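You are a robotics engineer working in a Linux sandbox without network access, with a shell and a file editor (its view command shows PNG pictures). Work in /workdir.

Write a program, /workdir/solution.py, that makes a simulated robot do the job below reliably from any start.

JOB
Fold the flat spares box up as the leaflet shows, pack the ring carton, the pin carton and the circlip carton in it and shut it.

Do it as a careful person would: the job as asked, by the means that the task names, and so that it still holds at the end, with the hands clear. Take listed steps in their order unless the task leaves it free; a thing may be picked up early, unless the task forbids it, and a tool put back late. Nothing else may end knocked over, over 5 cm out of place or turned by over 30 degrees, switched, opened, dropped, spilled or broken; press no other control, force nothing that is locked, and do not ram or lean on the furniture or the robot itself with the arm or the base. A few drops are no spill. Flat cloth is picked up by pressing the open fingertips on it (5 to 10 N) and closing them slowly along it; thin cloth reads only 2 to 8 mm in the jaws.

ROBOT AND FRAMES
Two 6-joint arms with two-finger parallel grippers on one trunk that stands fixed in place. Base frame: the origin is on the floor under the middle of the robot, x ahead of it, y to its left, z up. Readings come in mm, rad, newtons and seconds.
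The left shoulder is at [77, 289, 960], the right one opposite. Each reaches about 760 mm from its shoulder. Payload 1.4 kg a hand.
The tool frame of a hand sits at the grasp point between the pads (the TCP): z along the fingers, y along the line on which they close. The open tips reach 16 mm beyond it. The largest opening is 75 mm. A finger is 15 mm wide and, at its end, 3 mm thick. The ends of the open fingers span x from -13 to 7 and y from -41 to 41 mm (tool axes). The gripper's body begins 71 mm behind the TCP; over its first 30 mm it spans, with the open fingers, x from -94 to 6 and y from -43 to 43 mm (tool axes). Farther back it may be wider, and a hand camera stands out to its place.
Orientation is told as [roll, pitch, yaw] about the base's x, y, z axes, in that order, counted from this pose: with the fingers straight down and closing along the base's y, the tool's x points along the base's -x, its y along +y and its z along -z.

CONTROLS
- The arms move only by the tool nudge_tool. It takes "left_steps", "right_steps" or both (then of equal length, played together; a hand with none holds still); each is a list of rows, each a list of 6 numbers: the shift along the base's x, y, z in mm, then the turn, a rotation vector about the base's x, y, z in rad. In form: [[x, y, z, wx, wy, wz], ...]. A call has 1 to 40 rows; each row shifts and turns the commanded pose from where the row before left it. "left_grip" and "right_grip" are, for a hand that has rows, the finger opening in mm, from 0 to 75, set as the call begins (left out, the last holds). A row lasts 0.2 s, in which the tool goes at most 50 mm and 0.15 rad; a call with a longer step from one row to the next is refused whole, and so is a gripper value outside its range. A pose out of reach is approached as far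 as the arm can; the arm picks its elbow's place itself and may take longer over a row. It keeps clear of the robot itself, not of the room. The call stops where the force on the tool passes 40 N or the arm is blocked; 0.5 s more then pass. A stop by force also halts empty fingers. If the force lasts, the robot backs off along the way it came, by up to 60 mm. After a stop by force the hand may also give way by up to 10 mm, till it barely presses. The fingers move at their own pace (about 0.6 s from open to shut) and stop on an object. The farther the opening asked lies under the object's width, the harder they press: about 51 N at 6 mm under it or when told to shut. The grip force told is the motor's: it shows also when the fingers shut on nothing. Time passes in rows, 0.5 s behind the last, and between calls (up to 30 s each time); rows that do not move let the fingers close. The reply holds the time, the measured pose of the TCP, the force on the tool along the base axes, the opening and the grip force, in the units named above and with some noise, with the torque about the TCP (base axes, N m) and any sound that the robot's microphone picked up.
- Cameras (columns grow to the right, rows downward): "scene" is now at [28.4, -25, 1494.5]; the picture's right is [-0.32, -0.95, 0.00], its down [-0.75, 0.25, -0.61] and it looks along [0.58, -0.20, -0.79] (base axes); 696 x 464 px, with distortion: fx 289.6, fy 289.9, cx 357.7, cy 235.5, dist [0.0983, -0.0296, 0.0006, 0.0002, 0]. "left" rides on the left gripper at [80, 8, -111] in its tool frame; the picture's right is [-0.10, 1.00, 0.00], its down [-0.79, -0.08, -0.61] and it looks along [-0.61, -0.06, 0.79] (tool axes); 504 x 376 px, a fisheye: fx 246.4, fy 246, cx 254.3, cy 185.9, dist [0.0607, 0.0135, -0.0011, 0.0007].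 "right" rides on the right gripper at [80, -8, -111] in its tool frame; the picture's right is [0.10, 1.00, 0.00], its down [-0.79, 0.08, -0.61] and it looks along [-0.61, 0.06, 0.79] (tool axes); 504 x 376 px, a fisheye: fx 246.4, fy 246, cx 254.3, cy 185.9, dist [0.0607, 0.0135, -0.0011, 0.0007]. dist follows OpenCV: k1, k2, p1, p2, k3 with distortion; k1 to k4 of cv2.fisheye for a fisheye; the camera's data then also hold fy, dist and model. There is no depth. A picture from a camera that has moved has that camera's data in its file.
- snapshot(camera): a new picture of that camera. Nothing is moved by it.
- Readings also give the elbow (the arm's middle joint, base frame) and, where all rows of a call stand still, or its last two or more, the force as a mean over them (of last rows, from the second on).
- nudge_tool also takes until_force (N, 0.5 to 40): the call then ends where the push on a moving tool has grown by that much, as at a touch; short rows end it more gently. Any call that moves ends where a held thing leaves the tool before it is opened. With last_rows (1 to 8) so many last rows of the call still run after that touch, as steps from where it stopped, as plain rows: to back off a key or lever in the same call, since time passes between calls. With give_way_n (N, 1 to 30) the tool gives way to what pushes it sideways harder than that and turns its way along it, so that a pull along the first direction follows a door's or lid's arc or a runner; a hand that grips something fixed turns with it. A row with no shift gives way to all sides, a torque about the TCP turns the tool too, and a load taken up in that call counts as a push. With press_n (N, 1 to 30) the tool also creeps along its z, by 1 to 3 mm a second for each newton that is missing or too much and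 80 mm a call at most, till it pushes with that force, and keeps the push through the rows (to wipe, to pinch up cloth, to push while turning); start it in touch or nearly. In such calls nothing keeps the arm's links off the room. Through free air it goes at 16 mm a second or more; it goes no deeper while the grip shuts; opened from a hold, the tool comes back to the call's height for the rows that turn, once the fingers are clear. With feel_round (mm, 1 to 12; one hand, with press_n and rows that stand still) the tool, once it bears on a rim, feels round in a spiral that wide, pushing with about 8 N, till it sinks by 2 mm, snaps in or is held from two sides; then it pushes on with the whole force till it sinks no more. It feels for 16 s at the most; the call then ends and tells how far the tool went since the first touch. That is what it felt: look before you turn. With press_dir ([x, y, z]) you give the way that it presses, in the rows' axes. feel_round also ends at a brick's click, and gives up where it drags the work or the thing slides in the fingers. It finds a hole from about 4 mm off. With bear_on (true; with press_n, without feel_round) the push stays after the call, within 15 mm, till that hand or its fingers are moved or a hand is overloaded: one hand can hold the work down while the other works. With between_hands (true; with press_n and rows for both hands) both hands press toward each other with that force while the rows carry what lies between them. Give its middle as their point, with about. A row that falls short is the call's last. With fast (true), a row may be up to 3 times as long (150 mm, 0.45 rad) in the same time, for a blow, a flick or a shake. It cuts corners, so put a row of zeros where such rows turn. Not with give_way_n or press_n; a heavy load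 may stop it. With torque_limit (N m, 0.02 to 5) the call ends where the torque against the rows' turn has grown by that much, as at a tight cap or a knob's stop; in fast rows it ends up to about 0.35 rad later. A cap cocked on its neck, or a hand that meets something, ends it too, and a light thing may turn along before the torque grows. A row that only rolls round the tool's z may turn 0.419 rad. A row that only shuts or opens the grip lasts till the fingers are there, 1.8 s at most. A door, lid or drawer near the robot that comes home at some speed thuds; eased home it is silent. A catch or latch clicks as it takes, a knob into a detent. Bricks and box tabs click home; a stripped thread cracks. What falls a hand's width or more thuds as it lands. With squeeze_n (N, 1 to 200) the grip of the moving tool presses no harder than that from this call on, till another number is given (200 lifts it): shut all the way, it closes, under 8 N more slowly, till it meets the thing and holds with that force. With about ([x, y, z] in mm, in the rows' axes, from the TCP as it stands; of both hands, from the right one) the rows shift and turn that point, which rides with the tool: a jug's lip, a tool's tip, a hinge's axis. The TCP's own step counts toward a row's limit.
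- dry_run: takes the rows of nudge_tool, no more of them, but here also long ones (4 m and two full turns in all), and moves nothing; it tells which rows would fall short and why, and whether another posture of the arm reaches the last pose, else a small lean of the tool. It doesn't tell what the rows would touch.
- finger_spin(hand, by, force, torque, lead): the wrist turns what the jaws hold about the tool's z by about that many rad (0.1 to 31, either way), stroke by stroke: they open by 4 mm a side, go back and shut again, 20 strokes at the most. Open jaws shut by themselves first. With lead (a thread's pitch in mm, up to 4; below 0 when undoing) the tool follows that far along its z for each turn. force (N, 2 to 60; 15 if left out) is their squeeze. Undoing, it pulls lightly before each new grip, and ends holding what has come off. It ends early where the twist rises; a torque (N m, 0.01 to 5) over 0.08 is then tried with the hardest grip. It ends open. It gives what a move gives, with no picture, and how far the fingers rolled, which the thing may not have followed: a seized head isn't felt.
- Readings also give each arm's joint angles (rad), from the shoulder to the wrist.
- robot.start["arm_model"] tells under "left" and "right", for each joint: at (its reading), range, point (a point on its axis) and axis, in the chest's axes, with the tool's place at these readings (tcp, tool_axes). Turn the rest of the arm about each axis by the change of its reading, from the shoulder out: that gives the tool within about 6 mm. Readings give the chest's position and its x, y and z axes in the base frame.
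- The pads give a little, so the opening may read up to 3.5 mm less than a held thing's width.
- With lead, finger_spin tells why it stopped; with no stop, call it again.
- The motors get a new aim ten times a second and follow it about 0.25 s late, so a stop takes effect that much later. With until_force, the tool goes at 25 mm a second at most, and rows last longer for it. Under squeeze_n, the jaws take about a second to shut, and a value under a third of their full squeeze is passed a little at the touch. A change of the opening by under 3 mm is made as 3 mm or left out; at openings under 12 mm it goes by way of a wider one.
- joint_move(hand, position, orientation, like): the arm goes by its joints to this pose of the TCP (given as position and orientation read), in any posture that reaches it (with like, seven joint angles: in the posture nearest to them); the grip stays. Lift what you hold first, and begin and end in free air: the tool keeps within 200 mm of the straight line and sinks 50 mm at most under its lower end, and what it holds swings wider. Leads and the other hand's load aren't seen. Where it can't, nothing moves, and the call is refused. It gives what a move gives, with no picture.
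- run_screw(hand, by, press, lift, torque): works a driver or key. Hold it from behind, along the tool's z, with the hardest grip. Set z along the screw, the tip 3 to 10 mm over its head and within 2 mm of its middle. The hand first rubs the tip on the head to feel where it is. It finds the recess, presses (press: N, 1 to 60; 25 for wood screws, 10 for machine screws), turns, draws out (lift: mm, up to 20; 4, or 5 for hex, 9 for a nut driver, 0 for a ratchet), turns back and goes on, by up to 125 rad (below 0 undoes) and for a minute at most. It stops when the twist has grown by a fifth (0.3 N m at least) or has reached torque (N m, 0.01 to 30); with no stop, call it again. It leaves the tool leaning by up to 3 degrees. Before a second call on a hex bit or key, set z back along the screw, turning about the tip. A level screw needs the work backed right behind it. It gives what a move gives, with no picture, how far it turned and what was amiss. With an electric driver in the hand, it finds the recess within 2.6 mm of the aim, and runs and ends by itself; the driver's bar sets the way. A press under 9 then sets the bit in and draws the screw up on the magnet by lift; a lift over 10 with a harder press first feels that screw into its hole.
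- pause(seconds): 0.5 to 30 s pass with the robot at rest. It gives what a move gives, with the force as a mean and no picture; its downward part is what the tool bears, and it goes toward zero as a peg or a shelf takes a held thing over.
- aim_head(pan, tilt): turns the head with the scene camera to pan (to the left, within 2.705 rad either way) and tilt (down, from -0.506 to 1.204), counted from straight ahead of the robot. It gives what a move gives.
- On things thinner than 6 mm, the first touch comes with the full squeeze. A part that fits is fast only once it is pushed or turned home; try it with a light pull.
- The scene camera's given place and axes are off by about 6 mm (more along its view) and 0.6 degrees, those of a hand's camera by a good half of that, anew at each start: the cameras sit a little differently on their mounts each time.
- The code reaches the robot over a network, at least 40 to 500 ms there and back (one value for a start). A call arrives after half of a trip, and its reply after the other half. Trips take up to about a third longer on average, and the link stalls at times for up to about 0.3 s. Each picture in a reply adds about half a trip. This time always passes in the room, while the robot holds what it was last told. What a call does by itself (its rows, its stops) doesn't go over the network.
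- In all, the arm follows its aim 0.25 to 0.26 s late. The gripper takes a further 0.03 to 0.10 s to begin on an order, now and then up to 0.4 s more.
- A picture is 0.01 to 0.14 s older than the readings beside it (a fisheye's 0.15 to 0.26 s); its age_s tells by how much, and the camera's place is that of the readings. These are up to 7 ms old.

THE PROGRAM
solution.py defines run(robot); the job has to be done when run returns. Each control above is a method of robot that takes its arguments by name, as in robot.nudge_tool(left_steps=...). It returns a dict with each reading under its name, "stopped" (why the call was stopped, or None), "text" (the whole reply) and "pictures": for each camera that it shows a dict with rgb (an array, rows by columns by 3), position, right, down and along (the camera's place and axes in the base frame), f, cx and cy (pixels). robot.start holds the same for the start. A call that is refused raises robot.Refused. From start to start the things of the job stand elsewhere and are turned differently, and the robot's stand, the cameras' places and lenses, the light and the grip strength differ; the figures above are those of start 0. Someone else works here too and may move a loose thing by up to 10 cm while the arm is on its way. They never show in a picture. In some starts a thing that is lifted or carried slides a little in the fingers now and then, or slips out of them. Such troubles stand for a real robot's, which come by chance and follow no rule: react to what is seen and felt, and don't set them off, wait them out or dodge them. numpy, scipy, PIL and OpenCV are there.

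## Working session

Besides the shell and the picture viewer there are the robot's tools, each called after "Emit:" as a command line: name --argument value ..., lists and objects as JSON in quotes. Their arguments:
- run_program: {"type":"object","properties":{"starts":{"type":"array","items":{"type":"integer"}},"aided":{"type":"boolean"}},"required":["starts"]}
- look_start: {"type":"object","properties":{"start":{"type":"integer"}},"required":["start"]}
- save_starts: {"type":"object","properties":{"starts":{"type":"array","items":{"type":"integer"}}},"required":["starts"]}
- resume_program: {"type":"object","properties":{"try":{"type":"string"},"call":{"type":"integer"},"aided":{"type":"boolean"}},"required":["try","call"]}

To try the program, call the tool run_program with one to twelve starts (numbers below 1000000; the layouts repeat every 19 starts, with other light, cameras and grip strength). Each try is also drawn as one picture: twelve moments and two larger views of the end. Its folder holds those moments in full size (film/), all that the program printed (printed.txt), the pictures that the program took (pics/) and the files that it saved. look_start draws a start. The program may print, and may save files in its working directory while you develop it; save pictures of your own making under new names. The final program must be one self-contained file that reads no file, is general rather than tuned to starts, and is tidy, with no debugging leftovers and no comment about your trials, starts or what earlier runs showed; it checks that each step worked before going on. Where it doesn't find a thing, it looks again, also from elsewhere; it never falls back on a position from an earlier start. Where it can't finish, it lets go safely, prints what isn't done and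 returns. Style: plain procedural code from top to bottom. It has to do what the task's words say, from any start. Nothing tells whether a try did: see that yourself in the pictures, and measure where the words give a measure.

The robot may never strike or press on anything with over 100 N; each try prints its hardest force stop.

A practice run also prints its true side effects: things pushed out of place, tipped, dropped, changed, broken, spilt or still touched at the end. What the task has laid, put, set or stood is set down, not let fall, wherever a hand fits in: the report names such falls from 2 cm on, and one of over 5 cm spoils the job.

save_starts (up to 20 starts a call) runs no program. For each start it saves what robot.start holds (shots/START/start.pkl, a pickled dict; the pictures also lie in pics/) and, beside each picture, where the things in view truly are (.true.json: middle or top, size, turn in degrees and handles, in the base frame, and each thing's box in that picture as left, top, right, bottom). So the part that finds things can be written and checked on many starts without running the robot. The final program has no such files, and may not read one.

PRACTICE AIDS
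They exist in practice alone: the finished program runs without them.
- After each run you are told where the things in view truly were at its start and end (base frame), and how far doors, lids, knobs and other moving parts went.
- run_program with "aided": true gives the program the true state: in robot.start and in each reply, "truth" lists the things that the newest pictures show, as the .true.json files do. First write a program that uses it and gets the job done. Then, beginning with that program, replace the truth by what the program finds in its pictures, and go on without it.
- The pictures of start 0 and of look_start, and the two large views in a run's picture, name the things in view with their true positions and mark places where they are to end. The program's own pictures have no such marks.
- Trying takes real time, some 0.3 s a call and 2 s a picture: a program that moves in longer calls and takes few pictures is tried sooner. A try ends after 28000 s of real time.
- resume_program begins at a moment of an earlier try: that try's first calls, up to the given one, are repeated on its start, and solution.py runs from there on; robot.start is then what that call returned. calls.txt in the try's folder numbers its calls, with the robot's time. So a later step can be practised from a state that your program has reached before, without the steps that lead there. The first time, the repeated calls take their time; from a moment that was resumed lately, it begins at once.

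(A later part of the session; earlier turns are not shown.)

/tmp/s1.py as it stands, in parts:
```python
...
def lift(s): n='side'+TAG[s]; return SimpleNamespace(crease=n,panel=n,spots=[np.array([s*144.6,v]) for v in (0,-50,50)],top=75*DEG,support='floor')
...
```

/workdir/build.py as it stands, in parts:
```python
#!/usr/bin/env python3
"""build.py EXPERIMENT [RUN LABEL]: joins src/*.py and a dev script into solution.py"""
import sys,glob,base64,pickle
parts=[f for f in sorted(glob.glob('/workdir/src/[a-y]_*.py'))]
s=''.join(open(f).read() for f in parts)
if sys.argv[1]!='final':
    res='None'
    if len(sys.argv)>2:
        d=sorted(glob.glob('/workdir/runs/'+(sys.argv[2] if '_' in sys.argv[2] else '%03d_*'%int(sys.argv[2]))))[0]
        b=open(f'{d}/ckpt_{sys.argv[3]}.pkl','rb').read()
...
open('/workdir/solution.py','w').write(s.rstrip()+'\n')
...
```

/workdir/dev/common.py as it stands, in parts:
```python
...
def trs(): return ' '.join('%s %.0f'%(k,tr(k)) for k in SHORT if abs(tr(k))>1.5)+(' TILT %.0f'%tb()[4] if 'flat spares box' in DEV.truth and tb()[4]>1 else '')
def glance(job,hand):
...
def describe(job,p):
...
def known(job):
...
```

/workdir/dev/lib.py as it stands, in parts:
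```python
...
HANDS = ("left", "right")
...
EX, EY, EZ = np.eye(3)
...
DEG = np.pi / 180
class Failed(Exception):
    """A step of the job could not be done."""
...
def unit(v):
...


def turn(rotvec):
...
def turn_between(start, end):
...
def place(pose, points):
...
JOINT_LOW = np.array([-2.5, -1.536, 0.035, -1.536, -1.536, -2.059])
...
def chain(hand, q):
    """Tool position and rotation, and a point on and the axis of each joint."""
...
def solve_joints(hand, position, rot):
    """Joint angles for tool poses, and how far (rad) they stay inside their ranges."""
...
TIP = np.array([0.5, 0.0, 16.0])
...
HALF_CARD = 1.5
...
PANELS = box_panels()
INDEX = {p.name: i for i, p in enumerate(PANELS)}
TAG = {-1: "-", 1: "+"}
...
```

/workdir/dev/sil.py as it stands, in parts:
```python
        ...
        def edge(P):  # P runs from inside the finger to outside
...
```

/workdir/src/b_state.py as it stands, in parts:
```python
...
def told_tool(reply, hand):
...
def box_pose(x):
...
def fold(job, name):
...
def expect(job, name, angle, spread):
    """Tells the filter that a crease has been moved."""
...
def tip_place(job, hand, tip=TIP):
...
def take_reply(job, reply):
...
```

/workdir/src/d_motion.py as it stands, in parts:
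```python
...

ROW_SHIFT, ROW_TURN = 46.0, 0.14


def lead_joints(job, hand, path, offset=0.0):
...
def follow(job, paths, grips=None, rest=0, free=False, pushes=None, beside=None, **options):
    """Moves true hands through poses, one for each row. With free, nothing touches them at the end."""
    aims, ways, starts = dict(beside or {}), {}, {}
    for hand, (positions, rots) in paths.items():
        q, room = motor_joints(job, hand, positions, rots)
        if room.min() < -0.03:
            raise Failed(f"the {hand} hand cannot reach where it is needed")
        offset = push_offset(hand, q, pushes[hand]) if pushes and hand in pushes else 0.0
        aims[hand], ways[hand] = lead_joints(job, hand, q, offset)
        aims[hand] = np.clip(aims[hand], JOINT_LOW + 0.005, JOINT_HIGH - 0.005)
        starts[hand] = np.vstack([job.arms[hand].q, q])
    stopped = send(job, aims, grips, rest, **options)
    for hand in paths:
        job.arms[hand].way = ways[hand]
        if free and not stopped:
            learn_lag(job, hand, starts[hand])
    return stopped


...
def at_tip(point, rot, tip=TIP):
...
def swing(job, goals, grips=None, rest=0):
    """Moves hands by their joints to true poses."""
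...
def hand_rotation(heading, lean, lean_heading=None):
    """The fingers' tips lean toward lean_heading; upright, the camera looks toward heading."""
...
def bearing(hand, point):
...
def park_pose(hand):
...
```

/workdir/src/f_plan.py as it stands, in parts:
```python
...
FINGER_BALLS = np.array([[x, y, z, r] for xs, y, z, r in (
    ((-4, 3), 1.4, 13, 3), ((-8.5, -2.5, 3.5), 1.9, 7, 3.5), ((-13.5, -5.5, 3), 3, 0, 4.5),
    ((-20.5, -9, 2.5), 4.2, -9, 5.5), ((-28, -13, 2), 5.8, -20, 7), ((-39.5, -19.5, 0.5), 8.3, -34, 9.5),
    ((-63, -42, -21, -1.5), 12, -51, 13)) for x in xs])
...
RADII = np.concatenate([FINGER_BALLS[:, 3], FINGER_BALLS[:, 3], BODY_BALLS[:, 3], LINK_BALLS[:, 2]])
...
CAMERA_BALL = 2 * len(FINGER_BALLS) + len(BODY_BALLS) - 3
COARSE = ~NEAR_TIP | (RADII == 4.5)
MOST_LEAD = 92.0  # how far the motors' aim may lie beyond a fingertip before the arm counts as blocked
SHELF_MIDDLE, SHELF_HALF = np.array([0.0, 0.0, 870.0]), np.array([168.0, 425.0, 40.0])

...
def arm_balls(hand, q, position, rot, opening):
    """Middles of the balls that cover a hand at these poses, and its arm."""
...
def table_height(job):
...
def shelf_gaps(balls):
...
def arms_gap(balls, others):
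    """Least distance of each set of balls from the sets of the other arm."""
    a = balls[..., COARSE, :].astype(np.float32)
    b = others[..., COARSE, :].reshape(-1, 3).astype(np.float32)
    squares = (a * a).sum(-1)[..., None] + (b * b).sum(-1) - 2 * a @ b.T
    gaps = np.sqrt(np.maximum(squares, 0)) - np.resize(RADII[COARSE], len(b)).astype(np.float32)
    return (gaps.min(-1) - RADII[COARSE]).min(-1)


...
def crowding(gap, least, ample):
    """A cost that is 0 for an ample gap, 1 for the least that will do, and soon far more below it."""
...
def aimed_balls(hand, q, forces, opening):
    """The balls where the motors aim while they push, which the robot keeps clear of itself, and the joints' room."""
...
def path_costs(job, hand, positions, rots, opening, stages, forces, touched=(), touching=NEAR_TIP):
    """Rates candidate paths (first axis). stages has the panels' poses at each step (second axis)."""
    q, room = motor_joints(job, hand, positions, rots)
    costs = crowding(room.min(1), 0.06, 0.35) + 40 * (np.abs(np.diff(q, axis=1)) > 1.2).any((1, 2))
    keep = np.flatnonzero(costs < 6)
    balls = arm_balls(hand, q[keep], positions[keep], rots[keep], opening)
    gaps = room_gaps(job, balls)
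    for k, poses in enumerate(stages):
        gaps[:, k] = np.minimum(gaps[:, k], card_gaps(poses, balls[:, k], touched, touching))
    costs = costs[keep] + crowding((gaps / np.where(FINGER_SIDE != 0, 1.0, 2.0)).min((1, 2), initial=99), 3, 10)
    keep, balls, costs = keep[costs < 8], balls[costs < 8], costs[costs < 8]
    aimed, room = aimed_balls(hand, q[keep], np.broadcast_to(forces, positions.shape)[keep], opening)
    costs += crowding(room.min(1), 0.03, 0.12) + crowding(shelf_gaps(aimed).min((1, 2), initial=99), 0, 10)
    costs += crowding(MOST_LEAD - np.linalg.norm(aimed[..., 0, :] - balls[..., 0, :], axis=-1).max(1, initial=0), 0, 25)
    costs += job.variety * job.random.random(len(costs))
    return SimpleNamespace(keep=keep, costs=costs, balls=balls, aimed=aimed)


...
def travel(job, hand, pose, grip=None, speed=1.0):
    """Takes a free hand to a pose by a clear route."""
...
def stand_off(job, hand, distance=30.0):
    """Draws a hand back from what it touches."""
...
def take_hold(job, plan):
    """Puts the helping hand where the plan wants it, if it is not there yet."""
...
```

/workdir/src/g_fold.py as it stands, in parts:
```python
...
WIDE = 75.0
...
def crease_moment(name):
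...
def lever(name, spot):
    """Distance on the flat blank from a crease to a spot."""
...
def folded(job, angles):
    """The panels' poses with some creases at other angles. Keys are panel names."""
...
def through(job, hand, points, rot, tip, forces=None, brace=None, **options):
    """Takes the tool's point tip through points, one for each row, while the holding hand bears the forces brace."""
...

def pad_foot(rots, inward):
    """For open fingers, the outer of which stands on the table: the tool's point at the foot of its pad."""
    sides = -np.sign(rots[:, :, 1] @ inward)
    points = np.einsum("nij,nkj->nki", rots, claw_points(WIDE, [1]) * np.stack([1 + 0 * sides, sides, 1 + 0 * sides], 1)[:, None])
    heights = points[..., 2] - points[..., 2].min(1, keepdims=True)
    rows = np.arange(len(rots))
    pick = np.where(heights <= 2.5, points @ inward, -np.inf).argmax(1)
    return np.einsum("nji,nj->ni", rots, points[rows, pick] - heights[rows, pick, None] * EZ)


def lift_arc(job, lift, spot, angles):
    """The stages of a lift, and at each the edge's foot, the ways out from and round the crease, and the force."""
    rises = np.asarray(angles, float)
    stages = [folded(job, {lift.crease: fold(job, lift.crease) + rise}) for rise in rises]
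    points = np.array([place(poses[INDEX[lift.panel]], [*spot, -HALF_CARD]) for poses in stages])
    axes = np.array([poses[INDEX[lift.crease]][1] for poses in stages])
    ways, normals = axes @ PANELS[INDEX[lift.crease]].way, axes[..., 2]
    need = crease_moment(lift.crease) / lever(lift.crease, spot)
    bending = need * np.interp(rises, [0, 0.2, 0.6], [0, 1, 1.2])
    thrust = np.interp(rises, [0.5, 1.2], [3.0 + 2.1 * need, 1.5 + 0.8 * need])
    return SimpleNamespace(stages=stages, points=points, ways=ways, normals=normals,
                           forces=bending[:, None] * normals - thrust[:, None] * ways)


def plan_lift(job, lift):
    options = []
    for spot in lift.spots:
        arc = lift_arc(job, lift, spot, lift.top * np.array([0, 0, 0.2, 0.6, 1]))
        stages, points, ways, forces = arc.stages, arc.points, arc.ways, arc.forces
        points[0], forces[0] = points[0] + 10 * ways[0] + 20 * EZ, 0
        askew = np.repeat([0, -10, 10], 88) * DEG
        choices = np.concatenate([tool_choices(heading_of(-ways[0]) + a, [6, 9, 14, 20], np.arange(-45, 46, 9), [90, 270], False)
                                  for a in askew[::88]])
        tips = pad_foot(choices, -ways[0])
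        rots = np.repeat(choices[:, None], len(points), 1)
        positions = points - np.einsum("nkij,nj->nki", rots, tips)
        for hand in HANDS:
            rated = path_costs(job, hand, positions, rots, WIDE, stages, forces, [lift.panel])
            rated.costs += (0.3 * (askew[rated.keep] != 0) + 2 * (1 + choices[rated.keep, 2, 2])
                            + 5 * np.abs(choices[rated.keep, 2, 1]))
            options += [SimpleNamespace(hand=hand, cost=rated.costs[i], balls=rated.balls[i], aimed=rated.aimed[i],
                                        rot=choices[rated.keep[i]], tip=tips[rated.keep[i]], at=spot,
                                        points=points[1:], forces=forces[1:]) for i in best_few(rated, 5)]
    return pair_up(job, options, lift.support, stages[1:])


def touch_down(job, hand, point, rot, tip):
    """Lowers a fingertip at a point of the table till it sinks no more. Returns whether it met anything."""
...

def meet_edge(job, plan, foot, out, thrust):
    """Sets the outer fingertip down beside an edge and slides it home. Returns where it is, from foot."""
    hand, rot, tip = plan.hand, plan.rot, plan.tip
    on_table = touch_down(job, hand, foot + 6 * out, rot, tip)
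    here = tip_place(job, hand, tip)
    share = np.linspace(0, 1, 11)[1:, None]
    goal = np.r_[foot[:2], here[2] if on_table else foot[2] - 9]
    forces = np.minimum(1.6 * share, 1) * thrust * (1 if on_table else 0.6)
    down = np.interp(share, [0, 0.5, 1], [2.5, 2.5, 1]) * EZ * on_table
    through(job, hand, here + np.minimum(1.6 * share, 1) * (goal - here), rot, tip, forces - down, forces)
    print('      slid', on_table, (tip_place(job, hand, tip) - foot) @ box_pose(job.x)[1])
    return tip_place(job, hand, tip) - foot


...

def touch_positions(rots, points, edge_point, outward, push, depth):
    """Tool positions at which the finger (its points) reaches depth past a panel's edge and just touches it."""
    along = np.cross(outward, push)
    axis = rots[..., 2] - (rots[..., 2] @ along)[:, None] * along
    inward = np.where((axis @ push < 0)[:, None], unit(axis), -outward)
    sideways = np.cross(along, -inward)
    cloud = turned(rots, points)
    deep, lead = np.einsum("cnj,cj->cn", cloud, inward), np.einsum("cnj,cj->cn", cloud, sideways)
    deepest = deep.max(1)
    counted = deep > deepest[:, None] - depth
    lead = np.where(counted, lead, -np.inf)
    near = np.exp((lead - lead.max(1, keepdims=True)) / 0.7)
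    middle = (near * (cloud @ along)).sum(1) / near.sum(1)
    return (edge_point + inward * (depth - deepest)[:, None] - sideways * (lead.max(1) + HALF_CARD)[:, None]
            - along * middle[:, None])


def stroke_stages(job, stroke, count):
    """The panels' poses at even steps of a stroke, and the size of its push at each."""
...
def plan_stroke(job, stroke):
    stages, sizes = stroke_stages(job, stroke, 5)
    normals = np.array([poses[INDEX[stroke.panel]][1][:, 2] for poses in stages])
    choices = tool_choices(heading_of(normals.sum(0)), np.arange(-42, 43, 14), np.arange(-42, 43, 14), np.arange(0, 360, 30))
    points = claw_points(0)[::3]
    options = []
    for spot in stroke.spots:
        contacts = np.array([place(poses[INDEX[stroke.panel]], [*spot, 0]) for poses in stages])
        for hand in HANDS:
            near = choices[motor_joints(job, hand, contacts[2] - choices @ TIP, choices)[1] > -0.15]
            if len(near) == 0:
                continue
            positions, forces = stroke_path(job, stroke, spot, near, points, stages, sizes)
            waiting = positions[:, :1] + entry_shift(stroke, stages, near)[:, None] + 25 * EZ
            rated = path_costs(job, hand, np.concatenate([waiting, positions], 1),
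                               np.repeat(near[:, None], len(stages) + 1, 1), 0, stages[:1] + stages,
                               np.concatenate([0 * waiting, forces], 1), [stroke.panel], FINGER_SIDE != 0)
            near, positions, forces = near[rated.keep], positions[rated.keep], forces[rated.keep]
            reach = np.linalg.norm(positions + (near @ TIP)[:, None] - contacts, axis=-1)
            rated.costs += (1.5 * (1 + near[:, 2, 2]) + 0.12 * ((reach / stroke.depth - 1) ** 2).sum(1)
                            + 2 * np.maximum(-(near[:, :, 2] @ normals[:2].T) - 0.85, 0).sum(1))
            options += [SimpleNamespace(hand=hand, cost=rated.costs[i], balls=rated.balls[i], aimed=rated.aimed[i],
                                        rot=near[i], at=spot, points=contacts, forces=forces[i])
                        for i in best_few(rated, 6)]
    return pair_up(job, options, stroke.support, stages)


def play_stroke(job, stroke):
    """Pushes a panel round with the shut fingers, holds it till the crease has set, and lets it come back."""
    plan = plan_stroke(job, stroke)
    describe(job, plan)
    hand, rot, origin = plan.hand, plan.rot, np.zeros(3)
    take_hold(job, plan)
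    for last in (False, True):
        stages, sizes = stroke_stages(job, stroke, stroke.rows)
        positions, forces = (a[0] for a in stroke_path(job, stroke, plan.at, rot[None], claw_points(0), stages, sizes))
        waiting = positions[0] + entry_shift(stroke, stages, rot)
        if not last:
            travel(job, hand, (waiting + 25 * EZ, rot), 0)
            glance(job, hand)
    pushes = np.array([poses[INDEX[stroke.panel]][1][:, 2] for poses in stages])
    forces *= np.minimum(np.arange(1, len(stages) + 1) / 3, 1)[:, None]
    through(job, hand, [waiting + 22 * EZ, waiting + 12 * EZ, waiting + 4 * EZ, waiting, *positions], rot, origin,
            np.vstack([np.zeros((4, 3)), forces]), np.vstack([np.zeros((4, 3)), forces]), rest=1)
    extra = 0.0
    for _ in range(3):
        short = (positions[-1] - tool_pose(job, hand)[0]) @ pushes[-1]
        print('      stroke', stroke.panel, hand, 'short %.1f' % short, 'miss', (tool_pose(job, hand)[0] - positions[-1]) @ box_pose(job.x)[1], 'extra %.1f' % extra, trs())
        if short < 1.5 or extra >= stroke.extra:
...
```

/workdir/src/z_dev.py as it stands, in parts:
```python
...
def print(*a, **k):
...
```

```bash
cd /workdir && cat dev/calls.py; python3 dev/calls.py 032_start11 43 46 v | cut -c1-330; python3 dev/calls.py 032_start4 42 43 v | cut -c1-330
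```

```text
"""calls.py RUN FROM TO: readings per call"""
exec(open('/workdir/dev/offline.py').read())
d=glob.glob(f'/workdir/runs/{sys.argv[1]}*')[0]
log,views=pickle.load(open(d+'/log.pkl','rb'))
for c,n,kw,r in log:
    if not int(sys.argv[2])<=c<=int(sys.argv[3]): continue
    b=[t for t in r.get('truth',[]) if t['name']=='flat spares box']
    if n=='snapshot':
        print(c,'snap',kw['camera'],b and (b[0]['centre'],b[0]['yaw'])); continue
    s='%d %s t%.1f'%(c,n[:5],r['clock'])
    for h in HANDS:
        s+=' | %s%d %s F%s'%(h[0],len(kw.get(h+'_steps',[])),place(told_tool(r,h),TIP).round(1),np.round(r[h+'_wrist_force']).astype(int))
    print(s,b and (b[0]['centre'],b[0]['yaw']),r['stopped'] or '')
    if len(sys.argv)>4:
        for h in HANDS:
            if h+'_steps' in kw: print(np.array(kw[h+'_steps'])*[1,1,1,100,100,100])
43 nudge t111.9 | l0 [400.1 117.7 739.8] F[ 1 -1 19] | r6 [265.3  68.7 746.6] F[-2 -5  8] ([378.0, 106.0, 741.0], 20.0) 
[[  2.8  16.8  -1.8   2.1  -0.2  -0.2]
 [ -6.5  -9.1 -11.6  -2.2   1.5  -0. ]
 [ -0.1  -0.2  -4.   -0.   -0.   -0. ]
 [ -0.   -0.1  -3.   -0.   -0.   -0. ]
 [ -0.   -0.1  -3.   -0.   -0.   -0. ]
 [  0.    0.    0.    0.    0.    0. ]]
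44 nudge t113.4 | l0 [400.1 117.7 739.7] F[ 2  0 20] | r2 [266.8  68.  746.2] F[ -5 -10  11] ([378.0, 106.0, 741.0], 20.0) 
[[14.4  5.7  3.9  1.6 -4.2  0.1]
 [-1.7 -2.2 -3.6 -0.5  0.4 -0. ]]
45 nudge t116.3 | l10 [395.6 115.5 739.6] F[ 7  0 18] | r10 [282.5  70.5 747.6] F[-13 -10   5] ([378.0, 106.0, 741.0], 20.0) 
[[-6.2 -0.8  0.6 -0.1  2.4  0. ]
 [-6.1 -0.8  0.7 -0.1  2.4  0.1]
 [-6.1 -0.7  0.8 -0.1  2.4  0.1]
 [-6.  -0.7  0.9 -0.   2.4  0.1]
 [-6.  -0.7  1.  -0.   2.4  0.1]
 [-5.9 -0.7  1.2 -0.   2.4  0.1]
 [-1.5 -0.2  0.3  0.   0.6  0. ]
 [ 0.   0.   0.   0.   0.   0. ]
 [ 0.   0.   0.   0.   0.   0. ]
 [ 0.   0.   0.   0.   0.   0. ]]
[[-0.7 -8.1 15.1 -0.5 -4.4 -0.7]
 [11.4  1.4 -9.3 -1.5 -0.4 -1.3]
 [13.9  5.7  5.1  2.6 -3.4 -1.1]
 [11.4  7.   5.5  2.5 -3.5 -0.5]
 [11.5  6.7  6.   2.5 -3.5 -0.5]
 [13.   7.   7.7  2.6 -4.2 -0.8]
 [ 3.7  2.5  3.1  1.  -1.2 -0.2]
 [ 0.6  1.1  1.4  0.5 -0.3  0.1]
 [ 0.6  1.1  1.4  0.5 -0.3  0.1]
 [ 0.6  1.1  1.4  0.5 -0.3  0.1]]
46 nudge t118.8 | l5 [398.  114.2 744.2] F[2 2 5] | r5 [279.5  70.3 752.9] F[-1  0  0] ([378.0, 106.0, 741.0], 20.0) stopped in row 5 (right hand): the arm was blocked (hand on something outside); the commanded pose is now the measured one
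[[ 0.2 -0.  -0.1 -0.  -0.1 -0. ]
 [-0.2 -0.   0.   0.   0.1  0. ]
 [-0.3 -0.   0.1  0.   0.1  0. ]
 [-0.5 -0.1  0.1  0.   0.2  0. ]
 [-0.5 -0.1  0.1  0.   0.2  0. ]]
[[ 7.6 -0.  24.8  5.9 -4.6  0.6]
 [-0.8 -1.   2.3 -1.2  1.   0. ]
 [ 4.5  5.   8.2  1.5 -1.3  0. ]
 [ 1.3  0.9  3.6  0.5 -0.5 -0. ]
 [ 1.2  0.5  3.   0.3 -0.4 -0.1]]
42 snap right ([366.0, 115.0, 741.0], 3.0)
43 nudge t111.3 | l0 [400.  135.4 742.5] F[ 4  1 18] | r6 [238.5 114.2 748.4] F[1 0 4] ([366.0, 115.0, 741.0], 3.0) 
[[-22.9  24.   22.4   2.   -0.8   3.2]
 [ -2.8  -5.3 -19.8  -1.9   1.   -0. ]
 [ -1.3  -2.3  -5.7  -0.6   0.3  -0. ]
 [ -0.7  -1.2  -3.8  -0.3   0.2  -0. ]
 [ -0.4  -0.8  -3.5  -0.2   0.1  -0. ]
 [  0.    0.    0.    0.    0.    0. ]]
```

```bash
cd /workdir && cat > dev/leads.py <<'EOF'
exec(open('/workdir/dev/offline.py').read())
np.set_printoptions(precision=2,suppress=True,linewidth=200)
rows=[]
for d in sorted(sum([glob.glob(f'/workdir/runs/{a}*') for a in sys.argv[1:]],[])):
    log,views=pickle.load(open(d+'/log.pkl','rb'))
    if log[0][0]!=1: continue
    st=pickle.load(open('/workdir/shots/%s/start.pkl'%d.split('start')[-1],'rb'))
    cmd={h:told_tool(st,h) for h in HANDS}; last=st
    for c,n,kw,r in log:
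        if n!='nudge_tool': continue
        for h in HANDS:
            if h+'_steps' not in kw: continue
            R=np.array(kw[h+'_steps']); stop=r['stopped']; k=len(R)
            if stop: k=int(stop.split('row ')[1].split()[0])
            p,m=cmd[h]
            for row in R[:k]: p=p+row[:3]; m=turn(row[3:])@m
            me=told_tool(last if stop else r,h)
            dq=solve_joints(h,p,m)[0]-solve_joints(h,*me)[0]
            rows.append((np.linalg.norm(p-me[0]),d[-11:],c,h,np.linalg.norm(turn_between(me[1],m)),(p-me[0]).round(),dq,'BLOCK' if stop and h in stop else ''))
            cmd[h]=told_tool(r,h) if stop or 'out of reach' in r['text'] else (p,m)
        last=r
rows.sort(key=lambda r:-r[0])
for r in rows[:14]+[r for r in rows[14:] if r[-1]]: print('%.0f'%r[0],*r[1:4],'%.2f'%r[4],*r[5:])
EOF
python3 dev/leads.py 026 028 031 032
```

```text
154 026_start13 34 right 0.35 [ -56.  -78. -120.] [-0.01  0.17  0.11  0.06 -0.06  0.  ] BLOCK
143 /026_start2 34 right 0.39 [-56. -88. -98.] [-0.01  0.14  0.08  0.16 -0.08  0.02] 
131 /026_start6 36 right 0.37 [-63. -77. -85.] [ 0.    0.13  0.07  0.16 -0.06  0.02] 
127 /026_start4 23 right 0.33 [ -40.  -66. -100.] [ 0.    0.13  0.07  0.09 -0.19  0.05] 
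125 /026_start4 36 right 0.34 [-56. -64. -92.] [ 0.    0.14  0.06  0.11  0.15 -0.03] 
118 /026_start6 23 right 0.30 [-54. -58. -87.] [ 0.    0.13  0.08  0.07 -0.1   0.03] 
106 032_start11 46 right 0.34 [74. 36. 67.] [-0.05 -0.08 -0.05 -0.17 -0.06  0.07] BLOCK
88 /031_start4 49 right 0.21 [-36. -45. -67.] [ 0.    0.12  0.06  0.02  0.05 -0.02] 
88 /031_start4 58 right 0.22 [-37. -45. -66.] [-0.    0.12  0.06  0.02  0.06 -0.02] 
88 /031_start4 69 right 0.22 [-37. -45. -66.] [-0.01  0.12  0.06  0.02  0.07 -0.02] 
84 /032_start4 35 right 0.16 [-24. -35. -73.] [-0.01  0.12  0.06 -0.04  0.06  0.01] 
84 /028_start6 23 left 0.17 [-25.  29. -75.] [-0.01  0.12  0.06 -0.08  0.14 -0.03] 
84 /032_start4 23 right 0.16 [-23. -35. -73.] [-0.    0.13  0.06 -0.04  0.05  0.01] 
82 /032_start4 37 right 0.12 [ 9. 38. 72.] [ 0.2  -0.04 -0.25  0.26 -0.17 -0.22] 
```

```bash
cd /workdir && cat > dev/x9.py <<'EOF'
def dry(job,hand,poses):
    p,m=chain(hand,job.arms[hand].aim)[:2]; rows=[]
    for a,b in poses: rows.append([*(a-p),*turn_between(m,b)]); p,m=a,b
    return job.robot._r.dry_run(**{hand+'_steps':np.round(rows,5).tolist()})['text']
def probe(job):
    rnd=np.random.default_rng(1); out=[]
    swing(job,{h:park_pose(h) for h in HANDS},{h:75 for h in HANDS})
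    hand='right'
    swing(job,{hand:(np.array([380,-50,860.]),hand_rotation(.6,0))})
    while len(out)<500:
        tip=rnd.uniform([150,-250,740],[320,220,860]); t=bearing(hand,tip)
        rot=hand_rotation(t+rnd.uniform(-1.9,1.9),rnd.uniform(0,.9),t+rnd.uniform(-1.5,1.5)); pos=tip-rot@TIP
        q,room=solve_joints(hand,pos,rot)
        if room<.08: continue
        g=shelf_gaps(arm_balls(hand,q,pos,rot,75)).min()
        if not -20<g<45: continue
        if solve_joints(hand,pos+[110,0,0],rot)[1]<.05: continue
        out.append((hand,q,dry(job,hand,[(pos+[110,0,0],rot),(pos,rot)]),None))
    for k in range(4):
        rot=hand_rotation(-.5+(-1.3,0,1.3,.3)[k],(.2,.5,.3,0)[k]); swing(job,{hand:park_pose(hand)}); swing(job,{'left':at_tip([400,100,800],rot)},{'left':0})
        lb=aimed_balls('left',job.arms['left'].aim,np.zeros(3),0)[0]; n=len(out)
        swing(job,{hand:(np.array([380,-200,860.]),hand_rotation(.4,0))})
        while len(out)<n+90:
            tip=rnd.uniform([260,-100,780],[540,160,860]); t=bearing(hand,tip)
            rot=hand_rotation(t+rnd.uniform(-1.9,1.9),rnd.uniform(0,.9),t+rnd.uniform(-1.5,1.5)); pos=tip-rot@TIP
            q,room=solve_joints(hand,pos,rot)
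            if room<.08: continue
            b=arm_balls(hand,q,pos,rot,75)
            if shelf_gaps(b).min()<50 or not -15<arms_gap(b,lb)<50 or solve_joints(hand,pos+[0,-130,0],rot)[1]<.05: continue
            out.append((hand,q,dry(job,hand,[(pos+[0,-130,0],rot),(pos,rot)]),job.arms['left'].aim.copy()))
    pickle.dump(out,open('dry.pkl','wb'))
    for o in out[:8]: print(o[2][:300])
DEV_STEPS=[('probe',probe)]
EOF
./build.py x9
```

```text
(no output)
```

Emit:
run_program --starts '[4]' --aided true

```text
start 4: the program ran to its end; ended at 116 s after 874 calls; force stops 0; side effects: none; picture: runs/033_start4/film.png
truly, at the start (base frame, mm): flat spares box middle [372.0, 136.0, 741.0], turned 2.0 degrees; ring carton middle [448.0, -132.0, 749.0], turned 167.0 degrees; flat spares box inside top [372.0, 137.0, 743.0], turned 2.0 degrees; pin carton middle [535.0, -189.0, 750.0], turned -83.0 degrees; circlip carton middle [525.0, -75.0, 749.0], turned -74.0 degrees; flat spares box left side middle [251.0, 132.0, 741.0], turned to 0.0 degrees (shut 90.0, open 0.0); flat spares box left front ear middle [255.0, 34.0, 741.0], turned to -0.0 degrees (shut 90.0, open 0.0); flat spares box front wall middle [375.0, 40.0, 741.0], turned to -0.0 degrees (shut 90.0, open 0.0); flat spares box wall top middle [376.0, 13.0, 741.0], turned to -0.0 degrees (shut 90.0, open 0.0); flat spares box inner wall middle [377.0, -14.0, 741.0], turned to -0.0 degrees (shut 90.0, open 0.0); flat spares box left back ear middle [248.0, 227.0, 741.0], turned to 0.0 degrees (shut 90.0, open 0.0); flat spares box back wall middle [369.0, 231.0, 741.0], turned to -0.0 degrees (shut 90.0, open 0.0); flat spares box right side middle [492.0, 140.0, 741.0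], turned to 0.0 degrees (shut 90.0, open 0.0); flat spares box right front ear middle [496.0, 42.0, 741.0], turned to -0.0 degrees (shut 90.0, open 0.0); flat spares box right back ear middle [489.0, 235.0, 741.0], turned to 0.0 degrees (shut 90.0, open 0.0); flat spares box left lid wing middle [255.0, 321.0, 741.0], turned to 0.0 degrees (shut 90.0, open 0.0)
truly, at the end (base frame, mm): flat spares box middle [372.0, 136.0, 741.0], turned 2.0 degrees; ring carton middle [448.0, -132.0, 749.0], turned 167.0 degrees; flat spares box inside top [372.0, 137.0, 743.0], turned 2.0 degrees; pin carton middle [535.0, -189.0, 750.0], turned -83.0 degrees; circlip carton middle [525.0, -75.0, 749.0], turned -74.0 degrees; flat spares box front wall middle [375.0, 40.0, 741.0], turned to -0.0 degrees (shut 90.0, open 0.0); flat spares box wall top middle [376.0, 13.0, 741.0], turned to -0.0 degrees (shut 90.0, open 0.0); flat spares box right side middle [492.0, 140.0, 741.0], turned to 0.0 degrees (shut 90.0, open 0.0); flat spares box right front ear middle [496.0, 42.0, 741.0], turned to -0.0 degrees (shut 90.0, open 0.0); flat spares box inner wall middle [377.0, -14.0, 741.0], turned to -0.0 degrees (shut 90.0, open 0.0); flat spares box back wall middle [369.0, 231.0, 741.0], turned to -0.0 degrees (shut 90.0, open 0.0); flat spares box left side middle [251.0, 132.0, 741.0], turned to 0.0 degrees (shut 90.0, open 0.0); flat spares box left front ear middle [255.0, 34.0, 741.0], turned to -0.0 degrees (shut 90.0, open 0.0); flat spares box right back ear middle [489.0, 235.0, 741.0], turned to 0.0 degrees (shut 90.0, open 0.0); flat spares box left back ear middle [248.0, 227.0, 741.0], turned to 0.0 degrees (shut 90.0, open 0.0); flat spares box lid middle [365.0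, 322.0, 741.0], turned to -0.0 degrees (shut 90.0, open 0.0)
truly, parts that move: flat spares box left side turns from 90 (shut) to 0 (open) degrees: 0 at the start, 0 to 0 on the way, 0 at the end; flat spares box left front ear turns from 90 (shut) to 0 (open) degrees: -0 at the start, -0 to -0 on the way, -0 at the end; flat spares box front wall turns from 90 (shut) to 0 (open) degrees: -0 at the start, -0 to -0 on the way, -0 at the end; flat spares box wall top turns from 90 (shut) to 0 (open) degrees: -0 at the start, -0 to -0 on the way, -0 at the end; flat spares box inner wall turns from 90 (shut) to 0 (open) degrees: -0 at the start, -0 to -0 on the way, -0 at the end; flat spares box left back ear turns from 90 (shut) to 0 (open) degrees: 0 at the start, 0 to 0 on the way, 0 at the end; flat spares box back wall turns from 90 (shut) to 0 (open) degrees: -0 at the start, -0 to -0 on the way, -0 at the end; flat spares box right side turns from 90 (shut) to 0 (open) degrees: 0 at the start, 0 to 0 on the way, 0 at the end
```

```bash
cd /workdir && ./p "" 320; cat dev/offline.py
```

```text
== 033_start4
--- probe at call 0, clock 0
every row is in reach
every row is in reach
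every row is in reach
right hand would fall short: row 2 (row 2: the arm would meet the robot's body; short by 27.0 mm and 0.0 rad; no clear posture reaches the last pose from here)
every row is in reach
right hand would fall short: row 2 (row 2: the arm would meet the robot's body; short by 41.0 mm and 0.0 rad; no clear posture reaches the last pose from here)
right hand would fall short: row 2 (row 2: the arm would meet the robot's body; short by 15.0 mm and 0.0 rad; no clear posture reaches the last pose from here; it does with the tool turned by [-0.314, 0.419, 0.035] rad about the base axes)
every row is in reach
--- end at call 14, clock 109
"""loads the built solution without running it; make(start) gives a job at the true layout"""
import sys,pickle,json,glob,os
os.chdir('/tmp'); src=open('/workdir/solution.py').read(); exec(compile(src,'solution.py','exec')); print=_print
def make(s):
    st=pickle.load(open(f'/workdir/shots/{s}/start.pkl','rb')); job=new_job(SimpleNamespace(start=st))
    T={}
    for f in glob.glob(f'/workdir/shots/{s}/**/*.true.json',recursive=True):
        for t in json.load(open(f))['things']: T[t['name']]=t
    b=T['flat spares box']; job.x[[0,1,5]]=*b['centre'][:2],b['yaw']*DEG
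    n=unit([1,0,-.25]) if s not in (5,18) else unit([.707,.707,-.25])
    job.leaflet=(n,n@(np.r_[job.x[:2],740]+235*unit(n*[1,1,0])))
    job.obstacles={k:(np.array(t['centre']),np.hypot(*t['size'][:2])/2) for k,t in T.items() if 'carton' in k}
    for h in HANDS: job.arms[h].q=solve_joints(h,*park_pose(h))[0]
    return job
```

```bash
cd /workdir && cat > dev/bodyfit.py <<'EOF'
exec(open('/workdir/dev/offline.py').read())
import re,collections
D=pickle.load(open('/workdir/runs/033_start4/dry.pkl','rb'))
print(collections.Counter(re.sub(r'[-\d.]+ (mm|rad).*','',d[2])[:110] for d in D))
S=[]
for h,q,t,o in D[:500]:
    if 'row 1' in t: continue
    p,m=chain(h,q)[:2]; bad='body' in t; short=float(re.search(r'short by ([\d.]+)',t)[1]) if bad else 0
    if 'every' not in t and not bad: continue
    p=p+[short,0,0]; q2=solve_joints(h,p,m)[0]; b=arm_balls(h,q2,p,m,75); g=shelf_gaps(b)
    S.append((bad,g.min(),g.argmin(),b[g.argmin()],b,p,m))
bad=np.array([s[0] for s in S]); g=np.array([s[1] for s in S]); k=np.array([s[2] for s in S])
print('first',2*len(FINGER_BALLS),'camera',CAMERA_BALL,'n',len(RADII))
for i in np.unique(k):
    a=g[bad&(k==i)]; b=g[~bad&(k==i)]
    print(i,'stop gaps',len(a),np.percentile(a,[0,25,50,75,100]) if len(a) else '','ok',len(b),b.min().round() if len(b) else '')
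for s in sorted([s for s in S if s[0]],key=lambda s:-s[1])[:12]: print(round(s[1]),s[2],s[3].round(),s[5].round(),(s[6][:,2]*100).round(),(s[6][:,0]*100).round())
S2=[]
for h,q,t,o in D[500:]:
    if 'row 1' in t: continue
    p,m=chain(h,q)[:2]; bd='other arm' in t; short=float(re.search(r'short by ([\d.]+)',t)[1]) if bd else 0
    if 'every' not in t and not bd: continue
    p=p-[0,short,0]; b=arm_balls(h,solve_joints(h,p,m)[0],p,m,75); lb=aimed_balls('left',o,np.zeros(3),0)[0]
    G=np.linalg.norm(b[:,None]-lb[None],axis=-1)-RADII[:,None]-RADII; i,j=np.unravel_index(G.argmin(),G.shape); S2.append((bd,round(G.min()),int(i),int(j)))
print('stops',sorted(s[1:] for s in S2 if s[0])[::-3]); print('ok',sorted(s[1:] for s in S2 if not s[0])[:12])
pickle.dump(S,open('/tmp/S.pkl','wb'))
EOF
python3 dev/bodyfit.py
```

```text
Counter({'every row is in reach': 734, "right hand would fall short: row 2 (row 2: the arm would meet the robot's body; short by ": 90, 'right hand would fall short: row 2 (row 2: the arm would meet the other arm; short by ': 35, 'right hand would fall short: row 1, 2 (row 1: the arm would meet the other arm; short by ': 1})
first 42 camera 57 n 71
1 stop gaps 4 [-8.6 -8.5 -8.5 -8.3 -7.8] ok 9 -9.0
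4 stop gaps 0  ok 3 -2.0
5 stop gaps 0  ok 1 -5.0
13 stop gaps 0  ok 2 -13.0
14 stop gaps 2 [-15.5 -15.5 -15.5 -15.5 -15.5] ok 1 -16.0
15 stop gaps 2 [-15.5 -15.5 -15.5 -15.5 -15.5] ok 0 
16 stop gaps 4 [-15.5 -15.5 -15.5 -13.1  -5.9] ok 10 -16.0
17 stop gaps 31 [-19.  -19.  -19.   -4.3   5.1] ok 71 -19.0
18 stop gaps 2 [-19.  -17.9 -16.8 -15.7 -14.6] ok 1 -16.0
19 stop gaps 4 [-19.  -19.  -18.2 -14.9  -7.7] ok 1 36.0
20 stop gaps 16 [-19.  -19.  -15.6 -11.3  -5.4] ok 36 -19.0
22 stop gaps 0  ok 4 -7.0
25 stop gaps 1 [-3.9 -3.9 -3.9 -3.9 -3.9] ok 0 
31 stop gaps 0  ok 2 -5.0
36 stop gaps 1 [-15.5 -15.5 -15.5 -15.5 -15.5] ok 0 
37 stop gaps 2 [-2.5 -2.1 -1.8 -1.4 -1.1] ok 1 -11.0
40 stop gaps 1 [-19. -19. -19. -19. -19.] ok 0 
41 stop gaps 5 [-19.  -17.4 -15.2 -13.3 -10.4] ok 28 -19.0
44 stop gaps 7 [-19.6  -1.   -0.1   2.9   5.5] ok 34 -19.0
47 stop gaps 0  ok 1 20.0
51 stop gaps 0  ok 4 -14.0
52 stop gaps 0  ok 1 -13.0
55 stop gaps 1 [-6.9 -6.9 -6.9 -6.9 -6.9] ok 7 -8.0
56 stop gaps 0  ok 4 -11.0
57 stop gaps 7 [-18.  -14.7  -8.5  -4.6  16.6] ok 188 -20.0
62 stop gaps 0  ok 1 -10.0
17 57 [ 141. -284.  965.] [ 240. -244.  858.] [  9.  44. -89.] [-99.  15.  -3.]
5 44 [197. 185. 835.] [279. 153. 760.] [ 17.  21. -96.] [ 55. -83.  -9.]
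5 17 [191. 101. 823.] [267.  74. 772.] [   0.    1. -100.] [ 53. -85.  -1.]
5 44 [197.  88. 877.] [272.  88. 789.] [ -5.  32. -95.] [ 75. -61. -25.]
3 17 [ 190. -178.  852.] [ 268. -218.  816.] [ 14. -12. -98.] [ 43. -89.  17.]
2 17 [ 181. -114.  813.] [ 240. -166.  760.] [   3.    7. -100.] [ 14. -99.  -6.]
2 17 [189. -82. 827.] [ 264. -114.  778.] [ 21.  32. -92.] [ 29. -92. -25.]
1 17 [188. -99. 843.] [ 256. -125.  781.] [ -8.  16. -98.] [ 44. -88. -18.]
1 44 [193.  23. 852.] [290.  17. 791.] [ 23.  23. -95.] [ 79. -61.   4.]
0 44 [ 192. -111.  864.] [ 292. -136.  813.] [ 33.  10. -94.] [ 69. -71.  17.]
-1 44 [191. -52. 886.] [256. -46. 790.] [-19.  29. -94.] [ 78. -53. -32.]
-1 17 [ 186. -153.  833.] [ 256. -206.  795.] [ 16.  -5. -99.] [ 22. -97.   8.]
stops [(14, 38, 60), (7, 44, 60), (4, 54, 60), (3, 42, 60), (2, 60, 62), (1, 60, 63), (-1, 60, 60), (-2, 60, 60), (-5, 61, 60), (-6, 17, 44), (-7, 44, 43), (-29, 7, 57)]
ok [(-14, 14, 57), (-14, 40, 41), (-14, 57, 42), (-13, 10, 42), (-13, 44, 42), (-13, 44, 57), (-13, 53, 57), (-13, 60, 60), (-13, 61, 60), (-12, 16, 51), (-12, 47, 44), (-12, 57, 57)]
```

```bash
cd /workdir && cat > dev/bodyfit2.py <<'EOF'
exec(open('/workdir/dev/offline.py').read())
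S=pickle.load(open('/tmp/S.pkl','rb')); bad=np.array([s[0] for s in S]); B=np.array([s[4] for s in S])[:,:-2]; R=RADII[:-2]
res=[]
for x in range(140,186,5):
  for z0 in range(790,861,10):
    for z1 in range(860,931,10):
      for y in (200,250,300,350,425):
        g=(np.linalg.norm(np.maximum(np.abs(B-[0,0,(z0+z1)/2])-[x,y,(z1-z0)/2],0),axis=-1)-R).min(1)
        m=np.median(g[bad]); res.append((np.abs(g[bad]-m).mean()+np.maximum(m-g[~bad],0).sum()/bad.sum(),x,z0,z1,y,m,np.percentile(g[bad],[0,10,90,97,100])))
for r in sorted(res,key=lambda r:r[0])[:6]: print(r)
_,x,z0,z1,y,m,_=min(res,key=lambda r:r[0])
G=(np.linalg.norm(np.maximum(np.abs(B-[0,0,(z0+z1)/2])-[x,y,(z1-z0)/2],0),axis=-1)-R); g=G.min(1)
for i in np.argsort(-g*bad)[:7]: print('stop',g[i].round(),G[i].argmin(),B[i,G[i].argmin()].round())
for i in np.argsort(g+1000*bad)[:12]: print('ok',g[i].round(),G[i].argmin(),B[i,G[i].argmin()].round())
EOF
python3 dev/bodyfit2.py
```

```text
(np.float64(5.843930557974905), 170, 830, 860, 300, np.float64(-3.5), array([-12.5,  -5.7,   6. ,  21.2,  51.4]))
(np.float64(5.856026494804486), 175, 830, 860, 300, np.float64(-5.153990778552867), array([-13. ,  -8.2,   1.1,  16.7,  46.5]))
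(np.float64(5.895725619865361), 175, 840, 860, 300, np.float64(-4.5), array([-13. ,  -7. ,   2.7,  16.7,  46.5]))
(np.float64(5.94721720102975), 170, 840, 860, 425, np.float64(-3.451010397071201), array([-8.1, -5.5,  7. , 21.2, 51.1]))
(np.float64(5.947596339940544), 170, 830, 860, 350, np.float64(-3.5), array([-12.5,  -5.7,   6. ,  21.2,  51.1]))
(np.float64(5.957060529557521), 170, 830, 860, 425, np.float64(-3.5), array([-12.5,  -5.7,   6. ,  21.2,  51.1]))
stop 51.0 37 [ 230. -299.  868.]
stop 42.0 10 [ 214. -182.  878.]
stop 38.0 4 [ 211. -181.  845.]
stop 13.0 1 [ 184. -126.  868.]
stop 12.0 17 [195.  75. 842.]
stop 9.0 44 [197. 185. 835.]
stop 9.0 17 [191. 101. 823.]
ok -15.0 57 [187. 124. 851.]
ok -15.0 57 [187. -51. 864.]
ok -14.0 57 [187. -94. 865.]
ok -13.0 57 [182. -48. 816.]
ok -13.0 57 [189.  48. 845.]
ok -13.0 57 [ 179. -128.  813.]
ok -10.0 57 [180.  67. 811.]
ok -9.0 57 [186. -56. 876.]
ok -9.0 18 [ 174. -150.  861.]
ok -8.0 18 [171.  60. 865.]
ok -8.0 57 [188. -79. 877.]
ok -8.0 57 [ 194. -211.  863.]
```

```bash
cd /workdir && python3 - <<'EOF'
s=open('src/g_fold.py').read()
a=s.index('def pad_foot(')
s=s[:a]+'''def between(table, at):
    """Rows of a table at fractional indices."""
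    return np.stack([np.interp(at, np.arange(len(table)), column) for column in table.T], -1)


def push_along(job, plan, track, stride, most, stray):
    """Pushes a panel along a track, a stride (mm) at a time, and harder (by most N at most) while the finger trails.

    The track has points of the plan's tip, the forces there and the panel's normals. It ends where the finger
    is more than stray off the track. Returns the index reached and the last force.
    """
    fine = np.linspace(0, len(track.points) - 1, 400)
    points = between(track.points, fine)
    length = np.r_[0, np.cumsum(np.linalg.norm(np.diff(points, axis=0), axis=1))]
    at, extra, steer, stalls = 0, 0.0, np.zeros(3), 0
    for _ in range(int(length[-1] / stride) + 8):
        goal = min(np.searchsorted(length, length[at] + stride), len(fine) - 1)
        rows = np.linspace(fine[at], fine[goal], 5)[1:]
        forces = between(track.forces, rows) + extra * between(track.normals, rows) + steer
        through(job, plan.hand, between(track.points, rows), plan.rot, plan.tip, forces, forces)
        here = tip_place(job, plan.hand, plan.tip)
        before, at = at, np.linalg.norm(points - here, axis=1).argmin()
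        print('      %.0f/%.0f of %.0f off' % (length[at], length[goal], length[-1]), (here - points[at]) @ box_pose(job.x)[1], 'extra %.1f' % extra, trs())
        stalls = stalls + 1 if extra >= most and length[at] < length[before] + 1 else 0
        if np.linalg.norm(here - points[at]) > stray or length[at] > length[-1] - 1.5 or stalls > 1:
            break
        extra = np.clip(extra + 0.13 * (length[goal] - length[at] - 1), -1, most)
        steer = np.clip(steer + track.steering * (points[at] - here), -2, 2)
    return fine[at], forces[-1]


'''+s[a:]
a=s.index('def lift_arc('); b=s.index('def plan_lift(')
s=s[:a]+'''def lift_arc(job, lift, spot, angles):
    """The track of an edge's lower corner through angles of its crease, with the stages and the ways out."""
    angles = np.asarray(angles, float)
    stages = [folded(job, {lift.crease: angle}) for angle in angles]
    points = np.array([place(poses[INDEX[lift.panel]], [*spot, -HALF_CARD]) for poses in stages])
    axes = np.array([poses[INDEX[lift.crease]][1] for poses in stages])
    ways, normals = axes @ PANELS[INDEX[lift.crease]].way, axes[..., 2]
    need = crease_moment(lift.crease) / lever(lift.crease, spot)
    bending = need * np.interp(angles - angles[0], [0, 0.2, 0.6], [0, 1, 1.15])
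    thrust = 2.5 + (1.9 + 0.3 * min(job.variety, 2)) * need + 0 * angles
    if points[0, 2] > table_height(job) + 3.5:
        thrust = np.interp(angles, [0.4, 1.0], [1.5 + 0.9 * need, 1.0 + 0.2 * need])
    return SimpleNamespace(stages=stages, points=points, ways=ways, normals=normals, steering=0.0,
                           forces=bending[:, None] * normals - thrust[:, None] * ways)


'''+s[b:]
s=s.replace('''        arc = lift_arc(job, lift, spot, lift.top * np.array([0, 0, 0.2, 0.6, 1]))
        stages, points, ways, forces = arc.stages, arc.points, arc.ways, arc.forces
''','''        arc = lift_arc(job, lift, spot, fold(job, lift.crease) + lift.rise * np.array([0, 0, 0.35, 0.7, 1]))
        stages, points, ways, forces = arc.stages, arc.points - arc.depth * EZ, arc.ways, arc.forces
''').replace("steering=0.0,\n","steering=0.0,\n                           depth=np.clip(points[0, 2] - table_height(job), 0, 11),\n")
a=s.index('def meet_edge('); b=s.index('def touch_positions(')
s=s[:a]+'''def meet_edge(job, plan, arc):
    """Sets the outer fingertip down beside an edge and slides it home. Returns where it is, from the edge."""
    hand, rot, tip = plan.hand, plan.rot, plan.tip
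    foot, out = arc.points[0] - arc.depth * EZ, unit(arc.ways[0] * [1, 1, 0])
    if arc.depth > 10:
        through(job, hand, [foot + 8 * out + up * EZ for up in (14, 6, 2, 0)], rot, tip)
        on_table = False
    else:
        on_table = touch_down(job, hand, foot + 6 * out, rot, tip)
    here = tip_place(job, hand, tip)
    share = np.linspace(0, 1, 11)[1:, None]
    goal = np.r_[foot[:2], here[2] if on_table else max(here[2], foot[2] - 9)]
    forces = np.minimum(1.6 * share, 1) * (arc.forces[0] if on_table else -2.5 * out)
    down = np.interp(share, [0, 0.5, 1], [2.5, 2.5, 0.5] if arc.depth < 3.5 else [1.5, 0.5, -0.5]) * EZ * on_table
    through(job, hand, here + np.minimum(1.6 * share, 1) * (goal - here), rot, tip, forces - down, forces)
    print('      slid', on_table, (tip_place(job, hand, tip) - foot) @ box_pose(job.x)[1])
    miss = tip_place(job, hand, tip) - arc.points[0]
    return miss - max(miss @ out - 2, 0) * out


def lift_edge(job, lift):
    """Pushes the pad of an open finger against a low edge and carries it up by friction."""
    plan = plan_lift(job, lift)
    describe(job, plan)
    hand, rot, tip = plan.hand, plan.rot, plan.tip
    take_hold(job, plan)
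    arc = lift_arc(job, lift, plan.at, [fold(job, lift.crease)])
    travel(job, hand, at_tip(arc.points[0] + 8 * unit(arc.ways[0] * [1, 1, 0]) + 20 * EZ, rot, tip), WIDE)
    glance(job, hand)
    angles = fold(job, lift.crease) + lift.rise * np.linspace(0, 1, 13)
    arc = lift_arc(job, lift, plan.at, angles)
    arc.points = arc.points + meet_edge(job, plan, arc)
    reached, force = push_along(job, plan, arc, 10 if arc.depth < 3.5 else 15, 2.5, 6)
    take_reply(job, job.robot.pause(seconds=2))
    back = between(arc.points, reached * np.array([1, 0.9, 0.75, 0.6]))
    out = unit(arc.ways[0] * [1, 1, 0])
    leaving = [*back[:2], back[2] + 2 * out, back[3] + 9 * out, back[3] + 12 * out + 12 * EZ, back[3] + 12 * out + 28 * EZ]
    fading = np.outer([0.55, 0.25, 0, 0, 0, 0], force)
    through(job, hand, leaving, rot, tip, fading, fading, free=True)
    expect(job, lift.crease, max(angles[0], 0.6 * np.interp(reached, np.arange(13), angles) - 0.12), 8 * DEG)
    glance(job, hand)


'''+s[b:]
a=s.index('    pushes = np.array([poses[INDEX[stroke.panel]][1][:, 2] for poses in stages])')
s=s[:a]+'''    normals = np.array([poses[INDEX[stroke.panel]][1][:, 2] for poses in stages])
    forces *= np.minimum(np.arange(1, len(stages) + 1) / 3, 1)[:, None]
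    through(job, hand, [waiting + 22 * EZ, waiting + 12 * EZ, waiting + 4 * EZ, waiting, positions[0]], rot, plan.tip)
    track = SimpleNamespace(points=positions, forces=forces, normals=normals, steering=0.08)
    reached, force = push_along(job, plan, track, stroke.stride, stroke.extra, 14)
    take_reply(job, job.robot.pause(seconds=3))
    print('      held', trs())
    back = np.linspace(reached, stroke.back * reached, 10)[1:]
    fading = (force @ between(normals, reached)) * np.linspace(0.7, -0.3, len(back)).clip(0)
    leaving = between(positions, back[-1]) - 5 * between(normals, back[-1]) * [1, 1, 0]
    fading = np.vstack([fading[:, None] * between(normals, back), np.zeros((3, 3))])
    through(job, hand, [*between(positions, back), leaving, leaving + 12 * EZ, leaving + 26 * EZ], rot, plan.tip,
            fading, fading, free=True)
    glance(job, hand)


'''
s=s.replace("rot=near[i], at=spot,","rot=near[i], tip=np.zeros(3), at=spot,").replace("    hand, rot, origin = plan.hand, plan.rot, np.zeros(3)\n","    hand, rot = plan.hand, plan.rot\n").replace("stroke_stages(job, stroke, stroke.rows)","stroke_stages(job, stroke, 20)")
open('src/g_fold.py','w').write(s)
s=open('src/d_motion.py').read()
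s=s.replace('''        aims[hand] = np.clip(aims[hand], JOINT_LOW''','''        lead = np.linalg.norm(chain(hand, aims[hand])[0] - chain(hand, q)[0], axis=1, keepdims=True)
        aims[hand] = aims[hand] - offset * np.maximum(1 - MOST_LEAD / lead, 0)
        aims[hand] = np.clip(aims[hand], JOINT_LOW''').replace("ROW_SHIFT, ROW_TURN = 46.0, 0.14\n","ROW_SHIFT, ROW_TURN = 46.0, 0.14\nMOST_LEAD = 95.0  # how far the motors' aim may lie beyond the hand before the arm counts as blocked\n")
open('src/d_motion.py','w').write(s)
s=open('src/f_plan.py').read()
s=s.replace("MOST_LEAD = 92.0  # how far the motors' aim may lie beyond a fingertip before the arm counts as blocked\n","")
s=s.replace("SHELF_MIDDLE, SHELF_HALF = np.array([0.0, 0.0, 870.0]), np.array([168.0, 425.0, 40.0])","SHELF_MIDDLE, SHELF_HALF = np.array([0.0, 0.0, 852.0]), np.array([168.0, 425.0, 28.0])")
s=s.replace("crowding(shelf_gaps(aimed).min((1, 2), initial=99), 0, 10)","crowding(shelf_gaps(aimed).min((1, 2), initial=99), 6, 22)")
open('src/f_plan.py','w').write(s)
EOF
cat > dev/x4.py <<'EOF'
def raise_side(job,s):
    name='side'+TAG[s]; spots=[np.array([s*144.6,v]) for v in (0,-45,45)]; job.variety=0
    for k in range(7):
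        now=fold(job,name)
        if now>74*DEG: return
        try:
            if now<28*DEG: lift_edge(job,SimpleNamespace(crease=name,panel=name,spots=spots,rise=(36 if now<4*DEG else 68)*DEG,support='floor'))
            else: play_stroke(job,SimpleNamespace(panel=name,keys=[{name:now},{name:140*DEG}],pushes=[3,3.4],spots=spots,outward=s*EX,depth=11,stride=18,thrust=1,extra=3,back=.25,support='floor'))
        except Failed as e:
            print('FAILED',e); [stand_off(job,h) for h in HANDS]; glance(job,'right')
        if fold(job,name)<now+3*DEG: job.variety+=1
    raise Failed('side')
def sides(job):
    known(job)
    for s in (-1,1): raise_side(job,s)
def ears(job):
    for end,sv in (('front',-1),('back',1)):
        for s in (-1,1):
            name=end+' ear'+TAG[s]; wall='side'+TAG[s]; top=145*DEG
            for k in range(2):
                w=fold(job,wall); now=fold(job,name)
                keys=[{name:now,wall:w},{name:now+20*DEG,wall:max(w,90*DEG) if now<40*DEG else w},{name:max(90*DEG,now+25*DEG),wall:w},{name:top,wall:w-8*DEG}]
                play_stroke(job,SimpleNamespace(panel=name,keys=keys,pushes=[1.2]*4,spots=[np.array([s*142.5,sv*(68.3+33)])],outward=s*EX,depth=14,stride=22,thrust=0,extra=1.5,back=.3,support='floor'))
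                if fold(job,name)>70*DEG: break
                top+=10*DEG
DEV_STEPS=[('survey',survey),('sides',sides),('ears',ears)]
EOF
./build.py x4
```

```text
(no output)
```

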